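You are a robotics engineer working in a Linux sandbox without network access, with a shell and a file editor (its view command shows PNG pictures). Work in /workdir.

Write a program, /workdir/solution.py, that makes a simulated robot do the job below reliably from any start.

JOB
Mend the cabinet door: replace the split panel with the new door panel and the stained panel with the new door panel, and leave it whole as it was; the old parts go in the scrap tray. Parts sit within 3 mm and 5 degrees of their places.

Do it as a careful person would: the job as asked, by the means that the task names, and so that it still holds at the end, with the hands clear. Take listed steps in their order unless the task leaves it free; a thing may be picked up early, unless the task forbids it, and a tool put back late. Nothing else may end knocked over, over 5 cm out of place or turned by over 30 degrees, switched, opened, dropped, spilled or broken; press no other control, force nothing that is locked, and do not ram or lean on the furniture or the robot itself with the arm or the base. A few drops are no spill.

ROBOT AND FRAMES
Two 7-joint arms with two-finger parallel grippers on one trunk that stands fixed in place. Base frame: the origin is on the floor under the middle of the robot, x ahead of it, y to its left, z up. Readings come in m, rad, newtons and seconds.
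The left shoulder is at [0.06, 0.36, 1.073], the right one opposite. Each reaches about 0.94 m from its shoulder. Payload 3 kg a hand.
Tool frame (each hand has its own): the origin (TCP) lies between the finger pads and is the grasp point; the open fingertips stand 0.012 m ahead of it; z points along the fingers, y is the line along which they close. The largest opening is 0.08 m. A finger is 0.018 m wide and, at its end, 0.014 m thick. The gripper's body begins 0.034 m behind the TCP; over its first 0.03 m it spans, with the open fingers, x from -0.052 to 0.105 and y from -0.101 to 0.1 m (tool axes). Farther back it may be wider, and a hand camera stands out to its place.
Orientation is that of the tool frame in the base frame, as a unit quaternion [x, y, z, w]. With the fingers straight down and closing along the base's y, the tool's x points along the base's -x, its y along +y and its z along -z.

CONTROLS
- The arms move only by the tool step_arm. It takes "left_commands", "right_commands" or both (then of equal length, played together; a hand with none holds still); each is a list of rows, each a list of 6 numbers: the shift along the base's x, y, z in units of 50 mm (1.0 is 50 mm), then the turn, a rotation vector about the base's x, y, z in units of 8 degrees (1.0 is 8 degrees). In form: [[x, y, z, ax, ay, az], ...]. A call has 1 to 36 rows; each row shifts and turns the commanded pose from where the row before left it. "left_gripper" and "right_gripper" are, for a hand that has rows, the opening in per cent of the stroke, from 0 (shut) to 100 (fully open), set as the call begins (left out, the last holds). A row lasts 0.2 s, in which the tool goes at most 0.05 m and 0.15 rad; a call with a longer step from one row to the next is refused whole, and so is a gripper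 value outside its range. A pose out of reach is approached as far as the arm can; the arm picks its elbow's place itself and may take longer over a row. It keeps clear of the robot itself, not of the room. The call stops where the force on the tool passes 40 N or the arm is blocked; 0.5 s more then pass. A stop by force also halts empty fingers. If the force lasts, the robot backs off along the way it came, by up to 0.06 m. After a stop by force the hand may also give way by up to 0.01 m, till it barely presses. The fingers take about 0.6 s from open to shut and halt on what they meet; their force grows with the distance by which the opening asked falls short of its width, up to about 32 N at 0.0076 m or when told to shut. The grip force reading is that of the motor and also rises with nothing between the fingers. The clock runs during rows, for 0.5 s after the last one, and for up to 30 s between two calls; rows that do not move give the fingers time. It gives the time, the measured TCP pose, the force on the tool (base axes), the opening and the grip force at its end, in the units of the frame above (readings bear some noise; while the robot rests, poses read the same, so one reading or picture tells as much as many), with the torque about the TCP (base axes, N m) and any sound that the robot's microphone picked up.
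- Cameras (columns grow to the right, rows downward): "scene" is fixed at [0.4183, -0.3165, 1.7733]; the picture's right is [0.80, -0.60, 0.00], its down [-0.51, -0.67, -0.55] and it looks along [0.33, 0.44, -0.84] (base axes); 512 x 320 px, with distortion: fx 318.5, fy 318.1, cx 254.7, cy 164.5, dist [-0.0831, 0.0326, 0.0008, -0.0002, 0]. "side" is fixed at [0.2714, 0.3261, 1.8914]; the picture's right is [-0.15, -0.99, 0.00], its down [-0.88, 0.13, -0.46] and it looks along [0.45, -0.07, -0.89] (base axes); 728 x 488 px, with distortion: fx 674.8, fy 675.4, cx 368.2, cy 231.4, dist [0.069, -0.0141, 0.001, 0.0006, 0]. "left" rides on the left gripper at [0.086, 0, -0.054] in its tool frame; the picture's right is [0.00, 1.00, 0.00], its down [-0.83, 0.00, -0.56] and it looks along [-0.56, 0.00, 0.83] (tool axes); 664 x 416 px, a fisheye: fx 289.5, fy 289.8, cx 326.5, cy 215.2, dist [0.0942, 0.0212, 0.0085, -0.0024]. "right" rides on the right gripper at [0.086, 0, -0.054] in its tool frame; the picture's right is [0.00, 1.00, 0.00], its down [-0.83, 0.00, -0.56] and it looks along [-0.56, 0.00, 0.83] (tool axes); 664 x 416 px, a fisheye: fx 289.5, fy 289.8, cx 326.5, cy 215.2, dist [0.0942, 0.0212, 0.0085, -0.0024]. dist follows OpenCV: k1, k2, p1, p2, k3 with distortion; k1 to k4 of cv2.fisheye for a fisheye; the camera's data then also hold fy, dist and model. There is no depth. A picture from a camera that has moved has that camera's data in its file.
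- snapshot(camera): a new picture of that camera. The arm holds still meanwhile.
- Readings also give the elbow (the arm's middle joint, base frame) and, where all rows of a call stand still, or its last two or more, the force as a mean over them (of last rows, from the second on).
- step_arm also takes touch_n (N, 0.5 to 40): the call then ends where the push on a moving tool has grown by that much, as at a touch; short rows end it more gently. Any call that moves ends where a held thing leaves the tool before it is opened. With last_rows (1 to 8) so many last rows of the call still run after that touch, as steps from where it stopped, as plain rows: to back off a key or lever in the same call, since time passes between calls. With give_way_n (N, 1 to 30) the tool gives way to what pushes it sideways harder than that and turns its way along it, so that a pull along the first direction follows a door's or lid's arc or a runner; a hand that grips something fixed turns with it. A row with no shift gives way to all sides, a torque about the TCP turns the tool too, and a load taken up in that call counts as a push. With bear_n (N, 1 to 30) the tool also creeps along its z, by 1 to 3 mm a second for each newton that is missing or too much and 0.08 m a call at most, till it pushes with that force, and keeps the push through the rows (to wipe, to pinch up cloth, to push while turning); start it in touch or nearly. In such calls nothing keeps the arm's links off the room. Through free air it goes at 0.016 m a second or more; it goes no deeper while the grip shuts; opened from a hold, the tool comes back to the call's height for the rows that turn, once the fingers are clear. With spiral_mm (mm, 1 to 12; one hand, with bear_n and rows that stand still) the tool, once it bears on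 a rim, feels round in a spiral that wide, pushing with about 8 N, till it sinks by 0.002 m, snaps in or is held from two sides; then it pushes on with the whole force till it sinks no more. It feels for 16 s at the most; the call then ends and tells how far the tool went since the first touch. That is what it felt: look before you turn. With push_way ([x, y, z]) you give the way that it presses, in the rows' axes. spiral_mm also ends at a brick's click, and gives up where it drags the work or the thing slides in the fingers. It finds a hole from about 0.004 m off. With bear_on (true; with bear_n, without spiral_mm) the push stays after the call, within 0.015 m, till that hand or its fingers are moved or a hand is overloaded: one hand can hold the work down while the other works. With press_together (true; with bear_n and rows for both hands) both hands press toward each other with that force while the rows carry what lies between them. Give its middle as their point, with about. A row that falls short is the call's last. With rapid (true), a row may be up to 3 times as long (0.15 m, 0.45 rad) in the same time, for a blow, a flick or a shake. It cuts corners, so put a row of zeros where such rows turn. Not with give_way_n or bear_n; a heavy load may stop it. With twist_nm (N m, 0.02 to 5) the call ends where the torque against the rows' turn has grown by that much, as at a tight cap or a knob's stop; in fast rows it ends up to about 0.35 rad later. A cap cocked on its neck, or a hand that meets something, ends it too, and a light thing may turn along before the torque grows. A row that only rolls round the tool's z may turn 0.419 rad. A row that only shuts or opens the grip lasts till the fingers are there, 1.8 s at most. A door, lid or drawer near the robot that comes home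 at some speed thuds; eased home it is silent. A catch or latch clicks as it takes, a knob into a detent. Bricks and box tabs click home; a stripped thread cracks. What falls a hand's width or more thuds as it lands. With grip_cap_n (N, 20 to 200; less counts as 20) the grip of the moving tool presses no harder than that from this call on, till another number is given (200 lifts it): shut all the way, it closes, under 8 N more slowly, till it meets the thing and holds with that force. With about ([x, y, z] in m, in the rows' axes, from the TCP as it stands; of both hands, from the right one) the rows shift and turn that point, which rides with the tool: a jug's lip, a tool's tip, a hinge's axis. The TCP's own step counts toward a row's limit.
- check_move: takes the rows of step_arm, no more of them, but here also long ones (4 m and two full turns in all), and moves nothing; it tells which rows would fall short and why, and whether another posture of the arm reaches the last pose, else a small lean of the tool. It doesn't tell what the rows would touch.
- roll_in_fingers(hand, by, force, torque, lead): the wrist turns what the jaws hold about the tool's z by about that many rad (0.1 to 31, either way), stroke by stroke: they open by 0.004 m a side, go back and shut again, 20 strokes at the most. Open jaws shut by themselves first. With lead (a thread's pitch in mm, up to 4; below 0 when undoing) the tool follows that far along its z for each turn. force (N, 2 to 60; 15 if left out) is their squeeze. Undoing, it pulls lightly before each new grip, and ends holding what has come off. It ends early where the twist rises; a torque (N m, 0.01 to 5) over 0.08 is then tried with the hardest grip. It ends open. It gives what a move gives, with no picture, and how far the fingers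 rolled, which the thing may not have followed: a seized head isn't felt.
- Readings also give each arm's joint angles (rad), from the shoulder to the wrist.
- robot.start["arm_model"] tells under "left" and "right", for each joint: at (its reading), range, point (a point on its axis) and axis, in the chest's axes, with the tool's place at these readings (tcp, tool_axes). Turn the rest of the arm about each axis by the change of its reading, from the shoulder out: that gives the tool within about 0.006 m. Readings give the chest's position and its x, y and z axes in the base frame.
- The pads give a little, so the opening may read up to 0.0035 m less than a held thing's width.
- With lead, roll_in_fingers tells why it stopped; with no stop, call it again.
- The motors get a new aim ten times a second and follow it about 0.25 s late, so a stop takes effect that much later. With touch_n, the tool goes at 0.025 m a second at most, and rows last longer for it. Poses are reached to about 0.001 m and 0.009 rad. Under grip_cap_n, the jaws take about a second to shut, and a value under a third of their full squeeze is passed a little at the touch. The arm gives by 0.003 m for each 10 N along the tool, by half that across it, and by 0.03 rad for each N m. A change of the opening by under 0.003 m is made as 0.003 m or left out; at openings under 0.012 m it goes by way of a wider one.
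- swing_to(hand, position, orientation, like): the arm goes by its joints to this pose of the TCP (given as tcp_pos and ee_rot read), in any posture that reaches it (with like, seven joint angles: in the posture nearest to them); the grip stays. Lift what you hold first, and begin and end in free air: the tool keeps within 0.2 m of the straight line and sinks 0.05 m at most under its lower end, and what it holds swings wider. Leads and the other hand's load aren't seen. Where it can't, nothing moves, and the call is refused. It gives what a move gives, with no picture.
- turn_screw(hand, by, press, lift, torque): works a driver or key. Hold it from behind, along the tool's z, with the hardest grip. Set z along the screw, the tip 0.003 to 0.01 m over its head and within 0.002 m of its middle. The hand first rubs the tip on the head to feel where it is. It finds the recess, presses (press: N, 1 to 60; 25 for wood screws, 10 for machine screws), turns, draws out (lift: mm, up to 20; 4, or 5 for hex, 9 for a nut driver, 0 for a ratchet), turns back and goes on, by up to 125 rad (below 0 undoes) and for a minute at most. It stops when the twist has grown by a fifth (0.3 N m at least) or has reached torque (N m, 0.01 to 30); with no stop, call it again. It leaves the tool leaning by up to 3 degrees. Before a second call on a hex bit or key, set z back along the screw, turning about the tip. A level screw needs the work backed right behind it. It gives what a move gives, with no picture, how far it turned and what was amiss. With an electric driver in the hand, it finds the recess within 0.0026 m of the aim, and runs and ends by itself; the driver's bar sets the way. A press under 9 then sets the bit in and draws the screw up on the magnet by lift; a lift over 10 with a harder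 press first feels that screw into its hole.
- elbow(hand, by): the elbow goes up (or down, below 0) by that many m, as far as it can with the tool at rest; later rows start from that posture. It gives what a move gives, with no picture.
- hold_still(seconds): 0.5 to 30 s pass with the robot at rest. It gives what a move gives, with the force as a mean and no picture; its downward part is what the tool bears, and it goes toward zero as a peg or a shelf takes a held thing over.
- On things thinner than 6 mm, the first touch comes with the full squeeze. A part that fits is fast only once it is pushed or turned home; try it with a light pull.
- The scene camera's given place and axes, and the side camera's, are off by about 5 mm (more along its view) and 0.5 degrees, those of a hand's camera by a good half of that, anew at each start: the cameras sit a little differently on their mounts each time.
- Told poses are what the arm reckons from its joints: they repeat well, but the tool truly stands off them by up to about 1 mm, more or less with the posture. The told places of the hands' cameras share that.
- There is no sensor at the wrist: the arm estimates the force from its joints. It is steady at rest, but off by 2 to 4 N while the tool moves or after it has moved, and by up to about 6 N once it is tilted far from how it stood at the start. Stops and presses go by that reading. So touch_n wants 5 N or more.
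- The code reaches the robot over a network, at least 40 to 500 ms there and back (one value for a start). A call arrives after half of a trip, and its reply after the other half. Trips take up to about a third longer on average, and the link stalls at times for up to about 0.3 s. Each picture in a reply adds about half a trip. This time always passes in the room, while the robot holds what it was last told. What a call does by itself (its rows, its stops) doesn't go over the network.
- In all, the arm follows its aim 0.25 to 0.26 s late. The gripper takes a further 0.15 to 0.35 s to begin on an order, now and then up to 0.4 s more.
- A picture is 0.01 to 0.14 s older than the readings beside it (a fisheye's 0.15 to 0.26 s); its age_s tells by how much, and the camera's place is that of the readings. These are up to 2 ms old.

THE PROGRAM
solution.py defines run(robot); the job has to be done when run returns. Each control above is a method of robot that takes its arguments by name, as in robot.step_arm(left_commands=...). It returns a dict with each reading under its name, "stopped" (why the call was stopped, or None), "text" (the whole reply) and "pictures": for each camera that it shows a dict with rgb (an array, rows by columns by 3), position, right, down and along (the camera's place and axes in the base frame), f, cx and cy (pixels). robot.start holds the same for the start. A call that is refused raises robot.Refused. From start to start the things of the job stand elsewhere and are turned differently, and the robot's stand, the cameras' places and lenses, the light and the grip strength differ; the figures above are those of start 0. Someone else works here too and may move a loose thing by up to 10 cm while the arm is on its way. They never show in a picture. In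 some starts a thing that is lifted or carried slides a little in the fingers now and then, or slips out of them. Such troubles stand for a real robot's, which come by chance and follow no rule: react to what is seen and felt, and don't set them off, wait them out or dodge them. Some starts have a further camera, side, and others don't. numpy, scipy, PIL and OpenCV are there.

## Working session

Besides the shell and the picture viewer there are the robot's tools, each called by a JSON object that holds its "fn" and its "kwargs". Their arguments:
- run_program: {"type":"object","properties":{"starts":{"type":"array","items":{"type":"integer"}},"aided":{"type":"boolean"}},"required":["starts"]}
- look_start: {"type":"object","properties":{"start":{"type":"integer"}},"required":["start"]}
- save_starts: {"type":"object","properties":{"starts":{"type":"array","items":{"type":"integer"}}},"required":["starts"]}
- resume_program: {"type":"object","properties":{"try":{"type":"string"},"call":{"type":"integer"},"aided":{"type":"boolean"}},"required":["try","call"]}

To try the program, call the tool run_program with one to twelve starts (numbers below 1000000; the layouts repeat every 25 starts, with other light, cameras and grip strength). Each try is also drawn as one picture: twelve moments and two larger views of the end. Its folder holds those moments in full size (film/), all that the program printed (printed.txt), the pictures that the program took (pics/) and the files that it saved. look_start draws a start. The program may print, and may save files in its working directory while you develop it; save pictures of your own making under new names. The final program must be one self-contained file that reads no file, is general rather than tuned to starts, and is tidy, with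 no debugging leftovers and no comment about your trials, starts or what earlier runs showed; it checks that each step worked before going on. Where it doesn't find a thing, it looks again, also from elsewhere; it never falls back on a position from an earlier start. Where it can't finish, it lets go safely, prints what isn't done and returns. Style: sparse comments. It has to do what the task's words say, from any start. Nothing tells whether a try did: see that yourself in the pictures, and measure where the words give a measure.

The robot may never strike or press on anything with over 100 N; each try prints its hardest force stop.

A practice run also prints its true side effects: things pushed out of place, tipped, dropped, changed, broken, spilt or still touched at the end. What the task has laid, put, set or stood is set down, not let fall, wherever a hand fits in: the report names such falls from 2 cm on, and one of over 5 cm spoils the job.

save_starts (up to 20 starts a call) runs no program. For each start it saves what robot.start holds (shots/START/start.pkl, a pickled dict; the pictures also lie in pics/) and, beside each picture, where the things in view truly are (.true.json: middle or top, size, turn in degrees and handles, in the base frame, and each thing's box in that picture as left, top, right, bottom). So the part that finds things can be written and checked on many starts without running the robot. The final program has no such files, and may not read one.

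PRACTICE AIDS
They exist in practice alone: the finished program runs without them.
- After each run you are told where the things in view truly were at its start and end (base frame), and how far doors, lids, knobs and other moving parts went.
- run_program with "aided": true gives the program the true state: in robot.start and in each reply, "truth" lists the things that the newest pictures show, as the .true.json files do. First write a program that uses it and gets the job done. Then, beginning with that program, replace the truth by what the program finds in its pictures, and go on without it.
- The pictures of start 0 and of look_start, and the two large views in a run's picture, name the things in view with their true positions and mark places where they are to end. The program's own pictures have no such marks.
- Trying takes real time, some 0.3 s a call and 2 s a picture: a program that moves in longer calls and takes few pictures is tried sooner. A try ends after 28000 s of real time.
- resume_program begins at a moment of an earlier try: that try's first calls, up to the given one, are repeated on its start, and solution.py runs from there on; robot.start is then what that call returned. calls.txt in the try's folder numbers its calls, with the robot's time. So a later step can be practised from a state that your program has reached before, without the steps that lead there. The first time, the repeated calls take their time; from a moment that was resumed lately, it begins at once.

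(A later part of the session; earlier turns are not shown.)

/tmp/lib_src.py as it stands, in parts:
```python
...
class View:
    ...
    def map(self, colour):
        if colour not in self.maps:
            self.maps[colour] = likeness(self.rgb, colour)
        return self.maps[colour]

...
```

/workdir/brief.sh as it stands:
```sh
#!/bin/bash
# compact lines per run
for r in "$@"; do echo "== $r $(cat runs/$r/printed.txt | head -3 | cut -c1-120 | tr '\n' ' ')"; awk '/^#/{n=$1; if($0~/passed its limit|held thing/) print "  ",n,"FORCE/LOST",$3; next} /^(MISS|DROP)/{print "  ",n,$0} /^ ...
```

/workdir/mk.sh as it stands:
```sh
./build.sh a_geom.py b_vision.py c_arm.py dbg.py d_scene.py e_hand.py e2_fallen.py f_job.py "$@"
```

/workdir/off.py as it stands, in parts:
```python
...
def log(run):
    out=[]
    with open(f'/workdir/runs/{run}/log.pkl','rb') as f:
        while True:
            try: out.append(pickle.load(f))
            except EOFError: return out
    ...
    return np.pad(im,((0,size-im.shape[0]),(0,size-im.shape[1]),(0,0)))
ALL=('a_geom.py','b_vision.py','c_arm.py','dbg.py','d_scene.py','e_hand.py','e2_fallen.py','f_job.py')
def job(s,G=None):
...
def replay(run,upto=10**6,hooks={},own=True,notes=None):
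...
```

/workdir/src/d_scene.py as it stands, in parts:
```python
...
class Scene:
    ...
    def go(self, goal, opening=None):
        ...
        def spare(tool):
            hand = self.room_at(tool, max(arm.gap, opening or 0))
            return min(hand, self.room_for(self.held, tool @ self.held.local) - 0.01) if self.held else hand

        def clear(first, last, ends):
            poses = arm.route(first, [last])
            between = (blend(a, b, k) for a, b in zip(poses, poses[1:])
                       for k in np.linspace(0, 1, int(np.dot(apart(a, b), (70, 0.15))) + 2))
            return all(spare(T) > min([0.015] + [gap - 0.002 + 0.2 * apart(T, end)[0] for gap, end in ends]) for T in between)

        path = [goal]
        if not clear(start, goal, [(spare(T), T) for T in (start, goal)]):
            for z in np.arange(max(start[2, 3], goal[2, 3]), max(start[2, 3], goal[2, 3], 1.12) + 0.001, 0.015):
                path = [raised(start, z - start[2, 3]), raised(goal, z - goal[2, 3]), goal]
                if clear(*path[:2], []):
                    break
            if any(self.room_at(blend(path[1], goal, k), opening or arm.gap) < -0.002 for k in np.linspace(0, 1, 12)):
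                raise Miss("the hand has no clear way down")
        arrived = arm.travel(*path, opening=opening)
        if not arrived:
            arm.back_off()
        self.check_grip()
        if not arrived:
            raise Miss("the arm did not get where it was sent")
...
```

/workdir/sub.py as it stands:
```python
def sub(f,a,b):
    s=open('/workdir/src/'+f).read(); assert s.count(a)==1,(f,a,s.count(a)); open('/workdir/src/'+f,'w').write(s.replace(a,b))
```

```bash
cd /workdir && cat src/a_geom.py; cat src/dbg.py
```

```text
"""Mend the panelled cabinet door.

The left arm draws the pegs, lifts the top rail off, swaps the damaged panels and closes
the door again. The right hand serves as a second camera. Every part is located by fitting
its outline to the hand cameras' pictures.
"""
from contextlib import suppress
from heapq import heappop, heappush
from itertools import product, takewhile

import cv2
import numpy as np
from scipy.ndimage import minimum_filter
from scipy.spatial import ConvexHull
from scipy.spatial.transform import Rotation


class Trouble(Exception):
    """A step that cannot be carried out."""


class Miss(Trouble):
    """A step that went wrong and may be tried again."""


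# ---------------------------------------------------------------- geometry

def shift(x=0.0, y=0.0, z=0.0):
    T = np.eye(4)
    T[:3, 3] = x, y, z
    return T


def turn(axis, degrees):
    T = np.eye(4)
    T[:3, :3] = Rotation.from_euler(axis, degrees, degrees=True).as_matrix()
    return T


def nudge(six):
    T = shift(*six[:3])
    T[:3, :3] = Rotation.from_rotvec(six[3:]).as_matrix()
    return T


def six_of(T):
    return np.r_[T[:3, 3], Rotation.from_matrix(T[:3, :3]).as_rotvec()]


def carry(T, points):
    return np.asarray(points, float) @ T[:3, :3].T + T[:3, 3]


def unit(v):
    return v / (np.linalg.norm(v, axis=-1, keepdims=True) + 1e-12)


def level(T):
    """The nearest pose whose z points straight up."""
    return shift(*T[:3, 3]) @ turn("z", np.degrees(np.arctan2(T[1, 0] - T[0, 1], T[0, 0] + T[1, 1])))


def raised(T, by):
    return shift(z=by) @ T


def blend(A, B, share):
    T = A @ nudge(np.r_[0, 0, 0, share * six_of(inv(A) @ B)[3:]])
    T[:3, 3] += share * (B[:3, 3] - A[:3, 3])
    return T


def apart(A, B):
    """Distance in m and angle in degrees between two poses."""
    d = six_of(inv(A) @ B)
    return np.linalg.norm(d[:3]), np.degrees(np.linalg.norm(d[3:]))


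def wiggle(start, goal, first, second):
    """Poses from start to goal, three times round an ellipse with the two given half axes."""
    turns = np.linspace(0, 6 * np.pi, 23)[1:-1]
    return [shift(*np.cos(a) * np.array(first) + np.sin(a) * np.array(second)) @ blend(start, goal, a / (6 * np.pi))
            for a in turns] + [goal]


def lattice(*axes):
    return np.array(list(product(*[np.atleast_1d(a) for a in axes])), float)


inv = np.linalg.inv


class Solid:
    """A convex body of one colour."""

    def __init__(self, corners, colour, spacing=0.004):
        self.corners, self.colour = np.asarray(corners, float), colour
        hull = ConvexHull(self.corners)
        self.planes = np.unique(hull.equations.round(7), axis=0)
        self.middle = self.corners.mean(0)
        self.radius = np.linalg.norm(self.corners - self.middle, axis=1).max()
        rows = []
        for i, others in enumerate(hull.neighbors):
            for j in others[others > i]:
                m, n = hull.equations[[i, j], :3]
                if m @ n < 0.9999:
                    a, b = self.corners[np.intersect1d(hull.simplices[i], hull.simplices[j])]
                    count = int(np.ceil(np.linalg.norm(b - a) / spacing))
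                    rows += [[a + (b - a) * (k + 0.5) / count, unit(b - a), m, n] for k in range(count)]
        self.edges = np.array(rows)

    def outside(self, points):
        return (points @ self.planes[:, :3].T + self.planes[:, 3]).max(-1)

    def hit(self, origin, rays):
        slope = rays @ self.planes[:, :3].T
        t = -(self.planes[:, :3] @ origin + self.planes[:, 3]) / np.where(slope == 0, 1e-12, slope)
        enter = np.where(slope < 0, t, 0).max(1)
        return np.where((0 < enter) & (enter < np.where(slope >= 0, t, np.inf).min(1)), enter, np.inf)


def box(x, y, z, colour, spacing=0.004):
    spans = [(-s, s) if np.isscalar(s) else s for s in (x, y, z)]
    return Solid(lattice(*spans), colour, spacing)


def lathe(profile, colour):
    angles = np.arange(12) * np.pi / 6 + np.pi / 12
    return Solid([(x, r * np.cos(a), r * np.sin(a)) for x, r in profile for a in angles], colour, 0.002)


class Thing:
    """Solids at a pose, which follows the base that they rest on."""

    def __init__(self, solids, local, base=None):
        self.solids, self.local, self.base = solids, local, base

    @property
    def pose(self):
        return self.local if self.base is None else self.base.pose @ self.local

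    @pose.setter
    def pose(self, pose):
        self.local = pose if self.base is None else inv(self.base.pose) @ pose

    def rest_on(self, base):
        self.base, self.pose = base, self.pose

    def points(self):
        return carry(self.pose, np.concatenate([s.corners for s in self.solids]))


def room(movers, things):
    """The narrowest gap between two groups of things, up to 5 cm."""
    least = 0.05
    for a, b in product(movers, things):
        into_b = inv(b.pose) @ a.pose
        for s, t in product(a.solids, b.solids):
            if t.outside(carry(into_b, s.middle)) - s.radius < least and s.outside(carry(inv(into_b), t.middle)) - t.radius < least:
                least = min(least, t.outside(carry(into_b, s.edges[:, 0])).min(),
                            s.outside(carry(inv(into_b), t.edges[:, 0])).min())
    return least


def gaps(things, points):
    """How far each point lies outside some things."""
    return np.min([s.outside(carry(inv(t.pose), points)) for t in things for s in t.solids], 0)


def room_among(things, points):
    return gaps(things, points).min(initial=0.05)


# The parts' own axes: x through the door (away from the robot), y along it, z up.
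SIDES = (1, -1)
PITCH = 0.1013
TABLE_Z = -0.102
RAIL_SEAT = shift(z=0.069)
PANEL_SEATS = [shift(0, k * PITCH, -0.0005) for k in (1, 0, -1)]
PEG_SEATS = [shift(-0.0105, s * 0.159, 0.069) for s in SIDES]
PANEL_HALF = np.array([0.006, 0.043, 0.0545])
RAIL_HALF = np.array([0.0105, 0.18, 0.0205])
PEG_REST = 0.0074

CHEEKS = [(0.0035, 0.0105), (-0.0105, -0.0035)]
FRAME = ([box(c, (s * 0.138, s * 0.18), (-0.09, 0.0893), "red") for c in CHEEKS for s in SIDES]
         + [box(c, (s * 0.0367, s * 0.0647), (-0.048, 0.0473), "red") for c in CHEEKS for s in SIDES]
         + [box(c, 0.138, (-0.09, -0.048), "red") for c in CHEEKS]
         + [box(0.0035, (s * 0.145, s * 0.18), (-0.09, 0.048), "red") for s in SIDES]
         + [box(0.0033, (s * 0.0437, s * 0.0577), (-0.054, 0.0533), "red") for s in SIDES]
         + [box(0.0035, 0.145, (-0.09, -0.055), "red")])
JIG = ([box(0.052, 0.2, (TABLE_Z, -0.09), "jig", 0.01)]
       + [box(0.048, (s * 0.095, s * 0.2), (-0.09, -0.06), "jig", 0.01) for s in SIDES])
RAIL = ([box(0.0105, 0.138, 0.0205, "red")]
        + [box(0.0033, (s * 0.145, s * 0.18), 0.0205, "red", 0.003) for s in SIDES]
        + [box(0.0033, 0.145, (-0.014, 0.0205), "red")])
PANEL = [box(0.003, 0.043, 0.0545, "pale", 0.003),
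         Solid(np.r_[lattice((-0.003, 0.003), (-0.031, 0.031), (-0.0425, 0.0425)),
                     lattice((-0.006, 0.006), (-0.025, 0.025), (-0.0365, 0.0365))], "pale")]
PEG = [lathe([(-0.0195, 0.0044), (-0.0155, 0.0077), (-0.0007, 0.0077), (0, 0.007)], "brown"),
       lathe([(0, 0.004), (0.0185, 0.004), (0.0205, 0.003)], "brown")]
STAND = [box(x, 0.055, (0, 0.048), "tan") for x in ((-0.055, -0.037), 0.023, (0.037, 0.055))]
STAND_SEATS = [shift(x, 0, 0.0625) for x in (-0.03, 0.03)]
TRAY = ([box((s * 0.082, s * 0.09), 0.108, (0, 0.035), "tray") for s in SIDES]
        + [box(0.09, (s * 0.1, s * 0.108), (0, 0.035), "tray") for s in SIDES]
        + [box(0.09, 0.108, (0, 0.006), "tray")])
TRAY_FLOOR = 0.006
BENCH_EDGE = -0.16
BENCH = [box((BENCH_EDGE, 0.4), 0.8, (-0.05, 0), "bench", 0.02)]

PAD_X, PAD_Z = (-0.0095, 0.0085), (-0.0045, 0.0104)
FINGERS = [[box(PAD_X, (0, s * 0.0092), PAD_Z, "black", 0.002),
            box(PAD_X, (s * 0.0092, s * 0.0145), PAD_Z, "metal"),
            Solid(np.r_[lattice(PAD_X, (s * 0.0092, s * 0.0145), PAD_Z[0]),
                        lattice((-0.0125, 0.0125), (s * 0.018, s * 0.03), -0.034)], "metal")] for s in SIDES]
PALM = [box(0.026, 0.102, (-0.105, -0.034), "metal", 0.008),
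        box((-0.052, -0.026), 0.02, (-0.085, -0.044), "metal", 0.008),
        box((0.074, 0.107), 0.014, (-0.085, -0.045), "metal", 0.008),
        box((0.026, 0.074), 0.008, (-0.1, -0.066), "metal", 0.008),
        box(0.048, 0.048, (-0.26, -0.1), "metal", 0.01)]
# The wrist's axes: x towards the shoulder, z away from the hand.
WRIST = [Solid([(x, y, z) for x, z in ((-0.045, -0.049), (0.11, -0.049), (0.2, 0), (0.2, 0.09), (-0.045, 0.06))
                for y in (-0.06, 0.13)], "metal", 0.02)]
DOWN = turn("y", 180)
CAMERA = shift(0.0862, 0, -0.0541) @ turn("y", -34.25) @ turn("z", 90)


def hand_things(tool, gap):
    return [Thing(f, tool @ shift(y=s * gap / 2)) for f, s in zip(FINGERS, SIDES)] + [Thing(PALM, tool)]


def cast(origin, rays, things):
    """Range and colour of the first solid that each ray meets."""
    ranges, colours = np.full(len(rays), np.inf), np.full(len(rays), "", "U8")
    for thing in things:
        back = inv(thing.pose)
        start, local = carry(back, origin), rays @ back[:3, :3].T
        for solid in thing.solids:
            towards = solid.middle - start
            near = np.flatnonzero(towards @ towards - (local @ towards) ** 2 < solid.radius ** 2)
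            t = solid.hit(start, local[near])
            first = t < ranges[near]
            ranges[near[first]], colours[near[first]] = t[first], solid.colour
    return ranges, colours


# ---- development only
import pickle as _pk, sys as _sys, os as _os
_LOG = []
def note(*a):
    with open('log.txt', 'a') as f: print(*a, file=f)

_call = Cell.call
def _dbg_call(self, control, **a):
    r = _call(self, control, **a)
    fr = _sys._getframe(1); names = []
    while fr and len(names) < 6:
        n = fr.f_code.co_name
        if n not in ('call', 'run', '<listcomp>'): names.append('%s:%d' % (n, fr.f_lineno) if len(names) else n)
        if n == 'run': break
        fr = fr.f_back
    e = dict(r); e['where'] = names; e['control'] = control; e['args'] = a
    e['mounts'] = (self.left.mount.pose.copy(), self.right.mount.pose.copy())
    with open('log.pkl', 'ab') as f: _pk.dump(e, f)
    _LOG.append(1)
    if control != 'snapshot':
        h = 'right' if 'right_commands' in a or a.get('hand') == 'right' else 'left'
        extra = [l[:110] for l in r['text'].split('\n') if not l.startswith(('left', 'right', 'chest', 'clock', 'stops so'))]
        note('#%d %.0fs' % (len(_LOG), r['clock']), '<'.join(names[1:4]), h[0], r[h + '_tcp_pos'], 'F', r[h + '_contact_force'], 'g', r[h + '_finger_gap'], *extra)
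    return r
Cell.call = _dbg_call
np.set_printoptions(suppress=True, linewidth=200)
def mm(T):
    s = six_of(T); return np.r_[s[:3] * 1000, np.degrees(s[3:])].round(1)
```

```bash
cd /workdir && cat > /tmp/rows.py <<'E'
import sys; sys.path.insert(0,'/workdir')
import off, numpy as np
np.set_printoptions(suppress=True,precision=3,linewidth=200)
run=sys.argv[1]; L=off.log(run)
for n in map(int,sys.argv[2:]):
    e=L[n-1]; prev=[x for x in L[:n-1] if x['control']!='snapshot'][-1]
    h='left' if 'left_commands' in e['args'] else 'right'
    R=np.array(e['args'][h+'_commands']); P=np.array(prev[h+'_tcp_pos'])+np.cumsum(R[:,:3],0)*.05
    print(n,e['where'],prev[h+'_tcp_pos']); print(np.c_[P,R[:,3:]*8])
E
python3 /tmp/rows.py 065_start90 179; python3 /tmp/rows.py 065_start91 181 203 25 38; ls runs/065_start90 runs/065_start90/film
```

```text
179 ['move', 'travel:638', 'go:822', 'bring:1168', 'start_peg:1760', 'fit_peg:1788'] [0.6044, 0.5182, 0.7734]
[[ 0.604  0.518  0.787  0.     0.     0.   ]
 [ 0.604  0.518  0.823  0.     0.     0.   ]
 [ 0.604  0.518  0.858  0.     0.     0.   ]
 [ 0.604  0.518  0.893  0.     0.     0.   ]
 [ 0.604  0.518  0.928  0.     0.     0.   ]
 [ 0.604  0.518  0.963  0.     0.     0.   ]
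 [ 0.604  0.518  0.977  0.     0.     0.   ]
 [ 0.611  0.508  0.977 -0.016  0.     0.111]
 [ 0.628  0.484  0.977 -0.041  0.     0.277]
 [ 0.645  0.46   0.977 -0.041  0.     0.277]
 [ 0.652  0.45   0.977 -0.016  0.     0.111]
 [ 0.652  0.45   0.964  0.     0.     0.   ]
 [ 0.652  0.45   0.93   0.     0.     0.   ]
 [ 0.652  0.45   0.917  0.     0.     0.   ]
 [ 0.652  0.45   0.917  0.     0.     0.   ]]
181 ['move', 'travel:638', 'go:822', 'bring:1168', 'start_peg:1760', 'fit_peg:1788'] [0.6165, 0.4116, 0.8119]
[[ 0.617  0.412  0.826  0.     0.     0.   ]
 [ 0.617  0.412  0.86   0.     0.     0.   ]
 [ 0.617  0.412  0.894  0.     0.     0.   ]
 [ 0.617  0.412  0.928  0.     0.     0.   ]
 [ 0.617  0.412  0.963  0.     0.     0.   ]
 [ 0.617  0.412  0.976  0.     0.     0.   ]
 [ 0.634  0.43   0.976 -0.057 -0.057 -0.462]
 [ 0.651  0.448  0.976 -0.057 -0.057 -0.462]
 [ 0.651  0.448  0.963  0.     0.     0.   ]
 [ 0.651  0.448  0.93   0.     0.     0.   ]
 [ 0.651  0.448  0.916  0.     0.     0.   ]
 [ 0.651  0.448  0.916  0.     0.     0.   ]]
203 ['move', 'travel:638', 'go:822', 'bring:1168', 'start_peg:1760', 'fit_peg:1788'] [0.6021, 0.0673, 0.7728]
[[ 0.602  0.067  0.787  0.     0.     0.   ]
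 [ 0.602  0.067  0.822  0.     0.     0.   ]
 [ 0.602  0.067  0.857  0.     0.     0.   ]
 [ 0.602  0.067  0.892  0.     0.     0.   ]
 [ 0.602  0.067  0.927  0.     0.     0.   ]
 [ 0.602  0.067  0.963  0.     0.     0.   ]
 [ 0.602  0.067  0.977  0.     0.     0.   ]
 [ 0.609  0.076  0.977  0.016  0.033 -0.034]
 [ 0.627  0.099  0.977  0.041  0.082 -0.084]
 [ 0.644  0.121  0.977  0.041  0.082 -0.084]
 [ 0.651  0.13   0.977  0.016  0.033 -0.034]
 [ 0.651  0.13   0.963  0.     0.     0.   ]
 [ 0.651  0.13   0.93   0.     0.     0.   ]
 [ 0.651  0.13   0.917  0.     0.     0.   ]
 [ 0.651  0.13   0.917  0.     0.     0.   ]]
25 ['move', 'travel:638', 'go:822', 'bring:1168', 'set_down:1201', 'draw_peg:1552'] [0.6558, 0.4487, 0.9138]
[[0.656 0.449 0.927 0.    0.    0.   ]
 [0.656 0.449 0.96  0.    0.    0.   ]
 [0.656 0.449 0.974 0.    0.    0.   ]
 [0.637 0.429 0.974 0.    0.    0.   ]
 [0.618 0.41  0.974 0.    0.    0.   ]
 [0.618 0.41  0.96  0.    0.    0.   ]
 [0.618 0.41  0.926 0.    0.    0.   ]
 [0.618 0.41  0.892 0.    0.    0.   ]
 [0.618 0.41  0.858 0.    0.    0.   ]
 [0.618 0.41  0.824 0.    0.    0.   ]
 [0.618 0.41  0.81  0.    0.    0.   ]
 [0.618 0.41  0.81  0.    0.    0.   ]]
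38 ['move', 'travel:638', 'go:822', 'bring:1168', 'set_down:1201', 'draw_peg:1552'] [0.656, 0.131, 0.9141]
[[0.656 0.131 0.927 0.    0.    0.   ]
 [0.656 0.131 0.961 0.    0.    0.   ]
 [0.656 0.131 0.974 0.    0.    0.   ]
 [0.648 0.122 0.974 0.    0.    0.   ]
 [0.629 0.098 0.974 0.    0.    0.   ]
 [0.609 0.075 0.974 0.    0.    0.   ]
 [0.601 0.065 0.974 0.    0.    0.   ]
 [0.601 0.065 0.961 0.    0.    0.   ]
 [0.601 0.065 0.929 0.    0.    0.   ]
 [0.601 0.065 0.896 0.    0.    0.   ]
 [0.601 0.065 0.864 0.    0.    0.   ]
 [0.601 0.065 0.831 0.    0.    0.   ]
 [0.601 0.065 0.799 0.    0.    0.   ]
 [0.601 0.065 0.786 0.    0.    0.   ]
 [0.601 0.065 0.786 0.    0.    0.   ]]
runs/065_start90:
calls.txt
film
film.png
log.pkl
log.txt
pics
printed.txt
solution.py

runs/065_start90/film:
00_0s.png
01_26s.png
02_53s.png
03_78s.png
04_105s.png
05_142s.png
06_192s.png
07_241s.png
08_302s.png
09_381s.png
10_474s.png
11_581s.png
```

```bash
cd /workdir && python3 - <<'E'
from sub import sub
sub('d_scene.py','''        def clear(first, last, ends):
''','''        def clear(first, last):
''')
sub('d_scene.py','''        path = [goal]
        if not clear(start, goal, [(spare(T), T) for T in (start, goal)]):
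''','''        path, ends = [goal], [(spare(T), T) for T in (start, goal)]
        if not clear(start, goal):
''')
sub('d_scene.py','''                if clear(*path[:2], []):
''','''                if clear(*path[:2]):
''')
E
cat > /tmp/gocmp.py <<'E'
"replay a run with its own code and with the present code; print the top height of each go that differs"
import sys; sys.path.insert(0,'/workdir')
import off, numpy as np
def tops(run,own):
    out={}
    def hook(G,J,R,orig,goal,opening=None):
        arm=J.arm; t=arm.travel
        def trav(*p,**k):
            out[R.n+1]=(round(max(T[2,3] for T in p),3),np.round(arm.aim[:3,3],3),np.round(p[-1][:3,3],3),J.held and J.held.solids[0].colour); return t(*p,**k)
        arm.travel=trav
        try: return orig(goal,opening)
        finally: arm.travel=t
    off.replay(run,hooks={'go':hook},own=own); return out
for run in sys.argv[1:]:
    a,b=tops(run,True),tops(run,False)
    for n in a:
        if n in b and abs(a[n][0]-b[n][0])>.002: print(run,n,a[n][0],'->',*b[n])
E
time python3 /tmp/gocmp.py 065_start91
```

```text
065_start91 25 0.974 -> 0.914 [0.656 0.449 0.914] [0.618 0.41  0.81 ] brown
065_start91 38 0.974 -> 0.914 [0.655 0.131 0.914] [0.6   0.065 0.785] brown
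065_start91 51 0.986 -> 0.971 [0.71  0.29  0.971] [0.676 0.29  0.931] red
065_start91 52 0.976 -> 0.931 [0.676 0.29  0.931] [0.587 0.29  0.791] red
065_start91 159 0.974 -> 0.929 [0.587 0.288 0.792] [0.675 0.29  0.929] red
065_start91 181 0.977 -> 0.917 [0.617 0.412 0.813] [0.652 0.449 0.917] brown
065_start91 203 0.977 -> 0.917 [0.602 0.068 0.773] [0.651 0.131 0.917] brown
real	0m59.850s
user	0m59.012s
sys	0m0.493s
```

```bash
cd /workdir && grep -l "held thing left" runs/*/log.txt | while read f; do r=$(dirname $f); if ! grep -q "DROP" $f; then grep "held thing left" $f | sed "s|^|$(basename $r) |" | sed 's/:[0-9]*//g; s/F \[.*\] g/g/; s/stopped in.*//' ; fi; done | cut -c1-140
```

```text
016_start1 #128 306s travel<go<bring l [0.5875, 0.2861, 0.8881] g 0.0 
021_start28 #149 373s travel<go<bring l [0.5868, 0.2887, 0.9047] g 0.0 
021_start33 #67 144s travel<go<approach l [0.7455, -0.0867, 1.0129] g 0.0 heard thud, thud 
028_start25 #28 204s  l [0.6621, 0.8033, 0.7646] g 0.0611 
030_start36 #70 138s travel<go<approach l [0.7424, -0.0326, 1.0625] g 0.0 heard thud 
030_start59 #68 134s travel<go<approach l [0.7892, 0.0073, 1.0488] g 0.0 heard thud 
033_start25 #44 233s  l [0.6612, 0.7885, 0.8119] g 0.0 
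035_start25 #33 222s scoop l [0.658, 0.7798, 0.7994] g 0.0109 
036_start25 #30 226s scoop l [0.6586, 0.788, 0.8088] g 0.0118 
055_start62 #158 370s travel<go<bring l [0.5863, 0.2919, 0.8728] g 0.0 
060_start66 #113 311s travel<go<approach l [0.6074, 0.2895, 1.0137] g 0.0 heard thud 
060_start70 #195 438s shove<pick<pick l [0.6171, 0.1332, 0.8083] g 0.0 
061_start81 #158 399s travel<go<go l [0.6026, 0.2906, 0.9727] g 0.0 heard thud 
065_start90 #179 406s travel<go<bring l [0.6385, 0.4694, 0.9771] g 0.0 heard thud 
```

```bash
cd /workdir && ./mk.sh && cp -r src bak/v4g
```

```text
(no output)
```

{"fn": "run_program", "kwargs": {"starts": [93,94,95,96,97,98,99,100,101,102,103,104]}}

```text
start 93: the program ran to its end; ended at 483 s after 224 calls; force stops 0; side effects: none; picture: runs/066_start93/film.png
truly, at the start (base frame, m): door rail middle [0.71, 0.29, 0.911], turned -90.0 degrees; door panel middle [0.768, 0.563, 0.802], turned -84.0 degrees; door panel middle [0.827, 0.569, 0.802], turned -84.0 degrees; door panel middle [0.71, 0.189, 0.841], turned -90.0 degrees; walnut peg middle [0.7, 0.449, 0.911], turned -90.0 degrees; walnut peg middle [0.7, 0.131, 0.911], turned -90.0 degrees; split panel middle [0.71, 0.391, 0.841], turned -90.0 degrees; stained panel middle [0.71, 0.29, 0.841], turned -90.0 degrees; scrap tray inside top [0.742, -0.087, 0.746], turned -115.0 degrees; panelled door frame middle [0.71, 0.29, 0.842], turned -90.0 degrees
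truly, at the end (base frame, m): door rail middle [0.71, 0.29, 0.911], turned -90.0 degrees; door panel middle [0.71, 0.391, 0.841], turned -90.0 degrees; door panel middle [0.71, 0.29, 0.841], turned -90.0 degrees; door panel middle [0.71, 0.189, 0.841], turned -90.0 degrees; walnut peg middle [0.7, 0.449, 0.911], turned -90.0 degrees; walnut peg middle [0.7, 0.131, 0.911], turned -90.0 degrees; split panel middle [0.783, -0.054, 0.752], turned 61.0 degrees; stained panel middle [0.756, -0.125, 0.755], turned -116.0 degrees; scrap tray inside top [0.742, -0.087, 0.746], turned -115.0 degrees; panelled door frame middle [0.71, 0.29, 0.842], turned -90.0 degrees; panel stand middle [0.798, 0.566, 0.764], turned -84.0 degrees

start 94: the program ran to its end; ended at 521 s after 221 calls; force stops 0; side effects: none; picture: runs/066_start94/film.png
truly, at the start (base frame, m): door rail middle [0.71, 0.34, 0.911], turned -90.0 degrees; door panel middle [0.678, 0.665, 0.802], turned -109.0 degrees; door panel middle [0.735, 0.646, 0.802], turned -109.0 degrees; door panel middle [0.71, 0.239, 0.841], turned -90.0 degrees; walnut peg middle [0.7, 0.499, 0.911], turned -90.0 degrees; walnut peg middle [0.7, 0.181, 0.911], turned -90.0 degrees; split panel middle [0.71, 0.441, 0.841], turned -90.0 degrees; stained panel middle [0.71, 0.34, 0.841], turned -90.0 degrees; scrap tray inside top [0.676, -0.033, 0.746], turned -99.0 degrees
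truly, at the end (base frame, m): door rail middle [0.709, 0.339, 0.911], turned -90.0 degrees; door panel middle [0.709, 0.44, 0.841], turned -90.0 degrees; door panel middle [0.709, 0.34, 0.841], turned -90.0 degrees; door panel middle [0.71, 0.238, 0.841], turned -90.0 degrees; walnut peg middle [0.7, 0.498, 0.911], turned -90.0 degrees; walnut peg middle [0.7, 0.18, 0.911], turned -90.0 degrees; split panel middle [0.702, 0.011, 0.752], turned 78.0 degrees; stained panel middle [0.695, -0.068, 0.754], turned -100.0 degrees; scrap tray inside top [0.676, -0.033, 0.746], turned -99.0 degrees; panelled door frame middle [0.71, 0.339, 0.842], turned -90.0 degrees; panel stand middle [0.707, 0.656, 0.764], turned -109.0 degrees

start 95: the program ran to its end; ended at 531 s after 221 calls; force stops 0; side effects: none; picture: runs/066_start95/film.png
truly, at the start (base frame, m): door rail middle [0.71, 0.29, 0.911], turned -90.0 degrees; door panel middle [0.747, 0.565, 0.802], turned -62.0 degrees; door panel middle [0.8, 0.594, 0.802], turned -62.0 degrees; door panel middle [0.71, 0.189, 0.841], turned -90.0 degrees; walnut peg middle [0.7, 0.449, 0.911], turned -90.0 degrees; walnut peg middle [0.7, 0.131, 0.911], turned -90.0 degrees; split panel middle [0.71, 0.391, 0.841], turned -90.0 degrees; stained panel middle [0.71, 0.29, 0.841], turned -90.0 degrees; scrap tray inside top [0.686, -0.044, 0.746], turned -78.0 degrees; scrap tray middle [0.686, -0.044, 0.757], turned -78.0 degrees
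truly, at the end (base frame, m): door rail middle [0.709, 0.289, 0.911], turned -90.0 degrees; door panel middle [0.71, 0.391, 0.841], turned -90.0 degrees; door panel middle [0.709, 0.29, 0.841], turned -90.0 degrees; door panel middle [0.71, 0.188, 0.841], turned -90.0 degrees; walnut peg middle [0.7, 0.449, 0.911], turned -90.0 degrees; walnut peg middle [0.7, 0.131, 0.911], turned -90.0 degrees; split panel middle [0.701, 0.005, 0.752], turned 100.0 degrees; stained panel middle [0.721, -0.068, 0.754], turned -79.0 degrees; scrap tray inside top [0.686, -0.044, 0.746], turned -78.0 degrees; panelled door frame middle [0.71, 0.29, 0.842], turned -90.0 degrees; panel stand middle [0.773, 0.58, 0.764], turned -62.0 degrees; scrap tray middle [0.686, -0.044, 0.757], turned -78.0 degrees

start 96: the program ran to its end; ended at 546 s after 233 calls; force stops 0; side effects: none; picture: runs/066_start96/film.png
truly, at the start (base frame, m): door rail middle [0.71, 0.29, 0.911], turned -90.0 degrees; door panel middle [0.61, 0.596, 0.802], turned -88.0 degrees; door panel middle [0.67, 0.598, 0.802], turned -88.0 degrees; door panel middle [0.71, 0.189, 0.841], turned -90.0 degrees; walnut peg middle [0.7, 0.449, 0.911], turned -90.0 degrees; walnut peg middle [0.7, 0.131, 0.911], turned -90.0 degrees; split panel middle [0.71, 0.391, 0.841], turned -90.0 degrees; stained panel middle [0.71, 0.29, 0.841], turned -90.0 degrees; scrap tray inside top [0.69, -0.057, 0.746], turned -93.0 degrees; panelled door frame middle [0.71, 0.29, 0.842], turned -90.0 degrees; panel stand middle [0.64, 0.597, 0.764], turned -88.0 degrees
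truly, at the end (base frame, m): door rail middle [0.71, 0.289, 0.911], turned -90.0 degrees; door panel middle [0.709, 0.39, 0.841], turned -90.0 degrees; door panel middle [0.71, 0.289, 0.841], turned -90.0 degrees; door panel middle [0.71, 0.188, 0.841], turned -90.0 degrees; walnut peg middle [0.7, 0.448, 0.911], turned -90.0 degrees; walnut peg middle [0.7, 0.13, 0.911], turned -90.0 degrees; split panel middle [0.711, -0.057, 0.752], turned 82.0 degrees; stained panel middle [0.722, 0.0, 0.758], turned -95.0 degrees; scrap tray inside top [0.69, -0.057, 0.746], turned -93.0 degrees; panelled door frame middle [0.71, 0.289, 0.842], turned -90.0 degrees; panel stand middle [0.64, 0.597, 0.764], turned -88.0 degrees; scrap tray middle [0.69, -0.057, 0.757], turned -93.0 degrees

start 97: the program ran to its end; ended at 502 s after 222 calls; force stops 0; side effects: none; picture: runs/066_start97/film.png
truly, at the start (base frame, m): door rail middle [0.71, 0.29, 0.911], turned -90.0 degrees; door panel middle [0.794, 0.544, 0.802], turned -111.0 degrees; door panel middle [0.85, 0.523, 0.802], turned -111.0 degrees; door panel middle [0.71, 0.189, 0.841], turned -90.0 degrees; walnut peg middle [0.7, 0.449, 0.911], turned -90.0 degrees; walnut peg middle [0.7, 0.131, 0.911], turned -90.0 degrees; split panel middle [0.71, 0.391, 0.841], turned -90.0 degrees; stained panel middle [0.71, 0.29, 0.841], turned -90.0 degrees; scrap tray inside top [0.799, -0.072, 0.746], turned -92.0 degrees; panelled door frame middle [0.71, 0.29, 0.842], turned -90.0 degrees
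truly, at the end (base frame, m): door rail middle [0.71, 0.289, 0.911], turned -90.0 degrees; door panel middle [0.71, 0.39, 0.841], turned -90.0 degrees; door panel middle [0.71, 0.29, 0.841], turned -90.0 degrees; door panel middle [0.71, 0.188, 0.841], turned -90.0 degrees; walnut peg middle [0.7, 0.449, 0.911], turned -90.0 degrees; walnut peg middle [0.7, 0.131, 0.911], turned -90.0 degrees; split panel middle [0.818, -0.026, 0.752], turned 84.0 degrees; stained panel middle [0.829, -0.052, 0.764], turned -92.0 degrees; scrap tray inside top [0.799, -0.072, 0.746], turned -92.0 degrees; panelled door frame middle [0.71, 0.29, 0.842], turned -90.0 degrees; panel stand middle [0.822, 0.533, 0.764], turned -111.0 degrees

start 98: the program ran to its end; ended at 527 s after 220 calls; force stops 0; side effects: none; picture: runs/066_start98/film.png
truly, at the start (base frame, m): door rail middle [0.71, 0.24, 0.911], turned -90.0 degrees; door panel middle [0.722, 0.499, 0.802], turned -79.0 degrees; door panel middle [0.781, 0.51, 0.802], turned -79.0 degrees; door panel middle [0.71, 0.139, 0.841], turned -90.0 degrees; walnut peg middle [0.7, 0.399, 0.911], turned -90.0 degrees; walnut peg middle [0.7, 0.081, 0.911], turned -90.0 degrees; split panel middle [0.71, 0.341, 0.841], turned -90.0 degrees; stained panel middle [0.71, 0.24, 0.841], turned -90.0 degrees; scrap tray inside top [0.684, -0.081, 0.746], turned -96.0 degrees; scrap tray middle [0.684, -0.081, 0.757], turned -96.0 degrees
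truly, at the end (base frame, m): door rail middle [0.709, 0.239, 0.911], turned -90.0 degrees; door panel middle [0.71, 0.34, 0.841], turned -90.0 degrees; door panel middle [0.71, 0.24, 0.841], turned -90.0 degrees; door panel middle [0.71, 0.138, 0.841], turned -90.0 degrees; walnut peg middle [0.7, 0.398, 0.911], turned -90.0 degrees; walnut peg middle [0.7, 0.08, 0.911], turned -90.0 degrees; split panel middle [0.706, -0.081, 0.752], turned 80.0 degrees; stained panel middle [0.708, -0.135, 0.759], turned -95.0 degrees; scrap tray inside top [0.684, -0.081, 0.746], turned -96.0 degrees; panelled door frame middle [0.71, 0.239, 0.842], turned -90.0 degrees; panel stand middle [0.752, 0.505, 0.764], turned -79.0 degrees; scrap tray middle [0.684, -0.081, 0.757], turned -96.0 degrees

start 99: the program ran to its end; ended at 473 s after 218 calls; force stops 0; side effects: none; picture: runs/066_start99/film.png
truly, at the start (base frame, m): door rail middle [0.71, 0.24, 0.911], turned -90.0 degrees; door panel middle [0.791, 0.522, 0.802], turned -111.0 degrees; door panel middle [0.848, 0.501, 0.802], turned -111.0 degrees; door panel middle [0.71, 0.139, 0.841], turned -90.0 degrees; walnut peg middle [0.7, 0.399, 0.911], turned -90.0 degrees; walnut peg middle [0.7, 0.081, 0.911], turned -90.0 degrees; split panel middle [0.71, 0.341, 0.841], turned -90.0 degrees; stained panel middle [0.71, 0.24, 0.841], turned -90.0 degrees; scrap tray inside top [0.681, -0.128, 0.746], turned -90.0 degrees; panelled door frame middle [0.71, 0.24, 0.842], turned -90.0 degrees; scrap tray middle [0.681, -0.128, 0.757], turned -90.0 degrees
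truly, at the end (base frame, m): door rail middle [0.71, 0.241, 0.911], turned -90.0 degrees; door panel middle [0.71, 0.342, 0.841], turned -90.0 degrees; door panel middle [0.71, 0.242, 0.841], turned -90.0 degrees; door panel middle [0.71, 0.14, 0.841], turned -90.0 degrees; walnut peg middle [0.7, 0.4, 0.911], turned -90.0 degrees; walnut peg middle [0.7, 0.082, 0.911], turned -90.0 degrees; split panel middle [0.703, -0.08, 0.752], turned 87.0 degrees; stained panel middle [0.71, -0.159, 0.754], turned -90.0 degrees; scrap tray inside top [0.681, -0.128, 0.746], turned -90.0 degrees; panelled door frame middle [0.71, 0.241, 0.842], turned -90.0 degrees; panel stand middle [0.819, 0.512, 0.764], turned -111.0 degrees

start 100: the program ran to its end; ended at 532 s after 233 calls; force stops 0; side effects: none; picture: runs/066_start100/film.png
truly, at the start (base frame, m): door rail middle [0.71, 0.29, 0.911], turned -90.0 degrees; door panel middle [0.708, 0.621, 0.802], turned -108.0 degrees; door panel middle [0.765, 0.603, 0.802], turned -108.0 degrees; door panel middle [0.71, 0.189, 0.841], turned -90.0 degrees; walnut peg middle [0.7, 0.449, 0.911], turned -90.0 degrees; walnut peg middle [0.7, 0.131, 0.911], turned -90.0 degrees; split panel middle [0.71, 0.391, 0.841], turned -90.0 degrees; stained panel middle [0.71, 0.29, 0.841], turned -90.0 degrees; scrap tray inside top [0.727, -0.075, 0.746], turned -102.0 degrees; scrap tray middle [0.727, -0.075, 0.757], turned -102.0 degrees
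truly, at the end (base frame, m): door rail middle [0.709, 0.289, 0.911], turned -90.0 degrees; door panel middle [0.709, 0.39, 0.841], turned -90.0 degrees; door panel middle [0.709, 0.289, 0.841], turned -90.0 degrees; door panel middle [0.71, 0.188, 0.841], turned -90.0 degrees; walnut peg middle [0.7, 0.448, 0.911], turned -90.0 degrees; walnut peg middle [0.7, 0.13, 0.911], turned -90.0 degrees; split panel middle [0.744, -0.079, 0.752], turned 76.0 degrees; stained panel middle [0.768, -0.023, 0.758], turned -102.0 degrees; scrap tray inside top [0.727, -0.075, 0.746], turned -102.0 degrees; panelled door frame middle [0.71, 0.289, 0.842], turned -90.0 degrees; panel stand middle [0.737, 0.612, 0.764], turned -108.0 degrees

start 101: the program ran to its end; ended at 580 s after 221 calls; force stops 0; side effects: none; picture: runs/066_start101/film.png
truly, at the start (base frame, m): door rail middle [0.71, 0.29, 0.911], turned -90.0 degrees; door panel middle [0.723, 0.619, 0.802], turned -105.0 degrees; door panel middle [0.781, 0.603, 0.802], turned -105.0 degrees; door panel middle [0.71, 0.189, 0.841], turned -90.0 degrees; walnut peg middle [0.7, 0.449, 0.911], turned -90.0 degrees; walnut peg middle [0.7, 0.131, 0.911], turned -90.0 degrees; split panel middle [0.71, 0.391, 0.841], turned -90.0 degrees; stained panel middle [0.71, 0.29, 0.841], turned -90.0 degrees; scrap tray inside top [0.72, -0.099, 0.746], turned -108.0 degrees; scrap tray middle [0.72, -0.099, 0.757], turned -108.0 degrees
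truly, at the end (base frame, m): door rail middle [0.71, 0.289, 0.911], turned -90.0 degrees; door panel middle [0.71, 0.39, 0.841], turned -90.0 degrees; door panel middle [0.71, 0.289, 0.841], turned -90.0 degrees; door panel middle [0.71, 0.188, 0.841], turned -90.0 degrees; walnut peg middle [0.7, 0.448, 0.911], turned -90.0 degrees; walnut peg middle [0.7, 0.13, 0.911], turned -90.0 degrees; split panel middle [0.759, -0.063, 0.752], turned 69.0 degrees; stained panel middle [0.738, -0.138, 0.754], turned -108.0 degrees; scrap tray inside top [0.72, -0.099, 0.746], turned -108.0 degrees; panelled door frame middle [0.71, 0.289, 0.842], turned -90.0 degrees; panel stand middle [0.752, 0.611, 0.764], turned -105.0 degrees

start 102: the program ran to its end; ended at 487 s after 220 calls; force stops 0; side effects: none; picture: runs/066_start102/film.png
truly, at the start (base frame, m): door rail middle [0.71, 0.29, 0.911], turned -90.0 degrees; door panel middle [0.688, 0.573, 0.802], turned -105.0 degrees; door panel middle [0.746, 0.557, 0.802], turned -105.0 degrees; door panel middle [0.71, 0.189, 0.841], turned -90.0 degrees; walnut peg middle [0.7, 0.449, 0.911], turned -90.0 degrees; walnut peg middle [0.7, 0.131, 0.911], turned -90.0 degrees; split panel middle [0.71, 0.391, 0.841], turned -90.0 degrees; stained panel middle [0.71, 0.29, 0.841], turned -90.0 degrees; scrap tray inside top [0.702, -0.037, 0.746], turned -107.0 degrees; scrap tray middle [0.702, -0.037, 0.757], turned -107.0 degrees
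truly, at the end (base frame, m): door rail middle [0.709, 0.289, 0.911], turned -90.0 degrees; door panel middle [0.709, 0.39, 0.841], turned -90.0 degrees; door panel middle [0.71, 0.289, 0.841], turned -90.0 degrees; door panel middle [0.71, 0.188, 0.841], turned -90.0 degrees; walnut peg middle [0.7, 0.448, 0.911], turned -90.0 degrees; walnut peg middle [0.7, 0.13, 0.911], turned -90.0 degrees; split panel middle [0.727, -0.044, 0.752], turned 70.0 degrees; stained panel middle [0.713, -0.098, 0.758], turned -108.0 degrees; scrap tray inside top [0.702, -0.037, 0.746], turned -107.0 degrees; panelled door frame middle [0.71, 0.289, 0.842], turned -90.0 degrees; panel stand middle [0.717, 0.565, 0.764], turned -105.0 degrees; scrap tray middle [0.702, -0.037, 0.757], turned -107.0 degrees

start 103: the program ran to its end; ended at 494 s after 219 calls; force stops 0; side effects: none; picture: runs/066_start103/film.png
truly, at the start (base frame, m): door rail middle [0.71, 0.29, 0.911], turned -90.0 degrees; door panel middle [0.685, 0.587, 0.802], turned -69.0 degrees; door panel middle [0.741, 0.609, 0.802], turned -69.0 degrees; door panel middle [0.71, 0.189, 0.841], turned -90.0 degrees; walnut peg middle [0.7, 0.449, 0.911], turned -90.0 degrees; walnut peg middle [0.7, 0.131, 0.911], turned -90.0 degrees; split panel middle [0.71, 0.391, 0.841], turned -90.0 degrees; stained panel middle [0.71, 0.29, 0.841], turned -90.0 degrees; scrap tray inside top [0.712, -0.067, 0.746], turned -117.0 degrees; scrap tray middle [0.712, -0.067, 0.757], turned -117.0 degrees; panelled door frame middle [0.71, 0.29, 0.842], turned -90.0 degrees
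truly, at the end (base frame, m): door rail middle [0.71, 0.29, 0.911], turned -90.0 degrees; door panel middle [0.71, 0.391, 0.841], turned -90.0 degrees; door panel middle [0.71, 0.29, 0.841], turned -90.0 degrees; door panel middle [0.71, 0.189, 0.841], turned -90.0 degrees; walnut peg middle [0.7, 0.449, 0.911], turned -90.0 degrees; walnut peg middle [0.7, 0.131, 0.911], turned -90.0 degrees; split panel middle [0.749, -0.031, 0.752], turned 60.0 degrees; stained panel middle [0.725, -0.106, 0.755], turned -117.0 degrees; scrap tray inside top [0.712, -0.067, 0.746], turned -117.0 degrees; panelled door frame middle [0.71, 0.29, 0.842], turned -90.0 degrees; panel stand middle [0.714, 0.598, 0.764], turned -69.0 degrees

start 104: the program ran to its end; ended at 644 s after 312 calls; force stops 1, the hardest at 40 N; side effects: none; picture: runs/066_start104/film.png
truly, at the start (base frame, m): door rail middle [0.71, 0.24, 0.911], turned -90.0 degrees; door panel middle [0.631, 0.537, 0.802], turned -119.0 degrees; door panel middle [0.684, 0.509, 0.802], turned -119.0 degrees; door panel middle [0.71, 0.139, 0.841], turned -90.0 degrees; walnut peg middle [0.7, 0.399, 0.911], turned -90.0 degrees; walnut peg middle [0.7, 0.081, 0.911], turned -90.0 degrees; split panel middle [0.71, 0.341, 0.841], turned -90.0 degrees; stained panel middle [0.71, 0.24, 0.841], turned -90.0 degrees; scrap tray inside top [0.745, -0.09, 0.746], turned -82.0 degrees
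truly, at the end (base frame, m): door rail middle [0.709, 0.24, 0.911], turned -90.0 degrees; door panel middle [0.71, 0.341, 0.841], turned -90.0 degrees; door panel middle [0.71, 0.241, 0.841], turned -90.0 degrees; door panel middle [0.71, 0.139, 0.841], turned -90.0 degrees; walnut peg middle [0.7, 0.399, 0.911], turned -90.0 degrees; walnut peg middle [0.7, 0.081, 0.911], turned -90.0 degrees; split panel middle [0.764, -0.086, 0.752], turned 95.0 degrees; stained panel middle [0.757, -0.06, 0.764], turned -83.0 degrees; scrap tray inside top [0.745, -0.09, 0.746], turned -82.0 degrees; panelled door frame middle [0.71, 0.24, 0.842], turned -90.0 degrees; panel stand middle [0.657, 0.523, 0.764], turned -118.0 degrees
```

```bash
cd /workdir && ./brief.sh $(ls runs | grep 066_)
```

```text
== 066_start100 
 #139 locate pale 3 0.72 [766.6 -30. 755.9 8.9 92.3 -8. ]
 #145 locate pale 3 0.82 [ 741.2 -130.4 745.5 13.8 89.4 -4.7]
 pegs 0.1 0.1 F -4.8 T 0.8 F -4.6 T 0.5 | short 0.3 1.1 0.3 0.6 1.0 | min gauge 0.68 match 0.81 set 0.36 seated 0.76
== 066_start101 
 pegs 0.2 0.2 F -5.2 T -0.0 T 0.1 F 0.4 | short 0.6 1.4 -0.4 1.0 0.5 | min gauge 0.69 match 0.81 set 0.81 seated 0.71
== 066_start102 
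 pegs 0.1 0.0 T -0.7 F 0.4 F -1.3 T 0.7 | short 0.3 1.9 0.1 1.3 -0.0 | min gauge 0.71 match 0.79 set 0.73 seated 0.76
== 066_start103 
 pegs 0.2 0.1 F -4.1 T 0.1 T -0.5 F 0.5 | short 0.1 1.0 0.3 1.4 0.3 | min gauge 0.65 match 0.83 set 0.8 seated 0.76
== 066_start104 
 #180 FORCE/LOST grasp:1141<pick:1156<pick:1498
 #182 MISS fit_peg the fingers missed the part
 #189 MISS fit_peg the fingers missed the part
 #198 MISS fit_peg the fingers missed the part
 #201 locate brown 1 0.86 [634.4 322. 746.4 0. 0. -0.6]
 #210 MISS fit_peg the fingers missed the part
 #219 MISS fit_peg the fingers missed the part
 #228 MISS fit_peg the fingers missed the part
 #231 locate brown 1 0.87 [618.9 321.5 746.4 0. 0. 26.2]
 #239 MISS fit_peg the fingers missed the part
 #248 MISS fit_peg the fingers missed the part
 #248 MISS waits the fingers missed the part
 #261 MISS fit_peg a peg had to be taken anew
 pegs 0.1 0.1 F -4.4 T 0.5 F -4.4 T 0.4 | short 0.8 2.0 0.2 1.1 0.0 | min gauge 0.68 match 0.13 set 0.78 seated 0.75
== 066_start93 
 pegs 0.1 -0.0 F -4.6 T -0.1 T -0.4 F 0.3 | short 0.1 1.5 -0.3 1.1 0.2 | min gauge 0.71 match 0.81 set 0.8 seated 0.74
== 066_start94 
 pegs 0.2 0.1 T -0.1 F 0.4 T 0.2 F 0.6 | short 0.8 2.2 0.3 1.4 -0.1 | min gauge 0.77 match 0.8 set 0.78 seated 0.76
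== 066_start95 
 pegs 0.2 -0.0 T -0.3 F 0.5 F -0.7 T 0.3 | short 0.5 2.7 -0.1 1.9 0.6 | min gauge 0.77 match 0.8 set 0.81 seated 0.74
== 066_start96 
 #138 locate pale 3 0.88 [722.3 -3. 755.5 -1.6 90.9 -9. ]
 #144 locate pale 3 0.84 [ 711.4 -108.4 748.3 6.9 90.4 1.1]
 pegs 0.1 0.3 F -2.6 T 0.3 F -4.4 T 0.5 | short 0.1 0.9 0.2 0.8 0.0 | min gauge 0.67 match 0.61 set 0.38 seated 0.76
== 066_start97 
 pegs 0.1 0.1 F -4.3 T 0.5 T -0.5 F 0.4 | short 0.3 0.7 -0.2 1.2 -0.1 | min gauge 0.73 match 0.8 set 0.82 seated 0.76
== 066_start98 
 pegs 0.2 0.2 F -4.3 T 0.2 T -0.5 F 0.6 | short 0.4 0.6 -0.1 1.6 -0.2 | min gauge 0.72 match 0.7 set 0.82 seated 0.76
== 066_start99 
 pegs 0.2 -0.0 T 0.0 F 0.4 F -1.9 T 0.4 | short 0.5 1.9 0.6 1.6 0.3 | min gauge 0.71 match 0.78 set 0.76 seated 0.68
```

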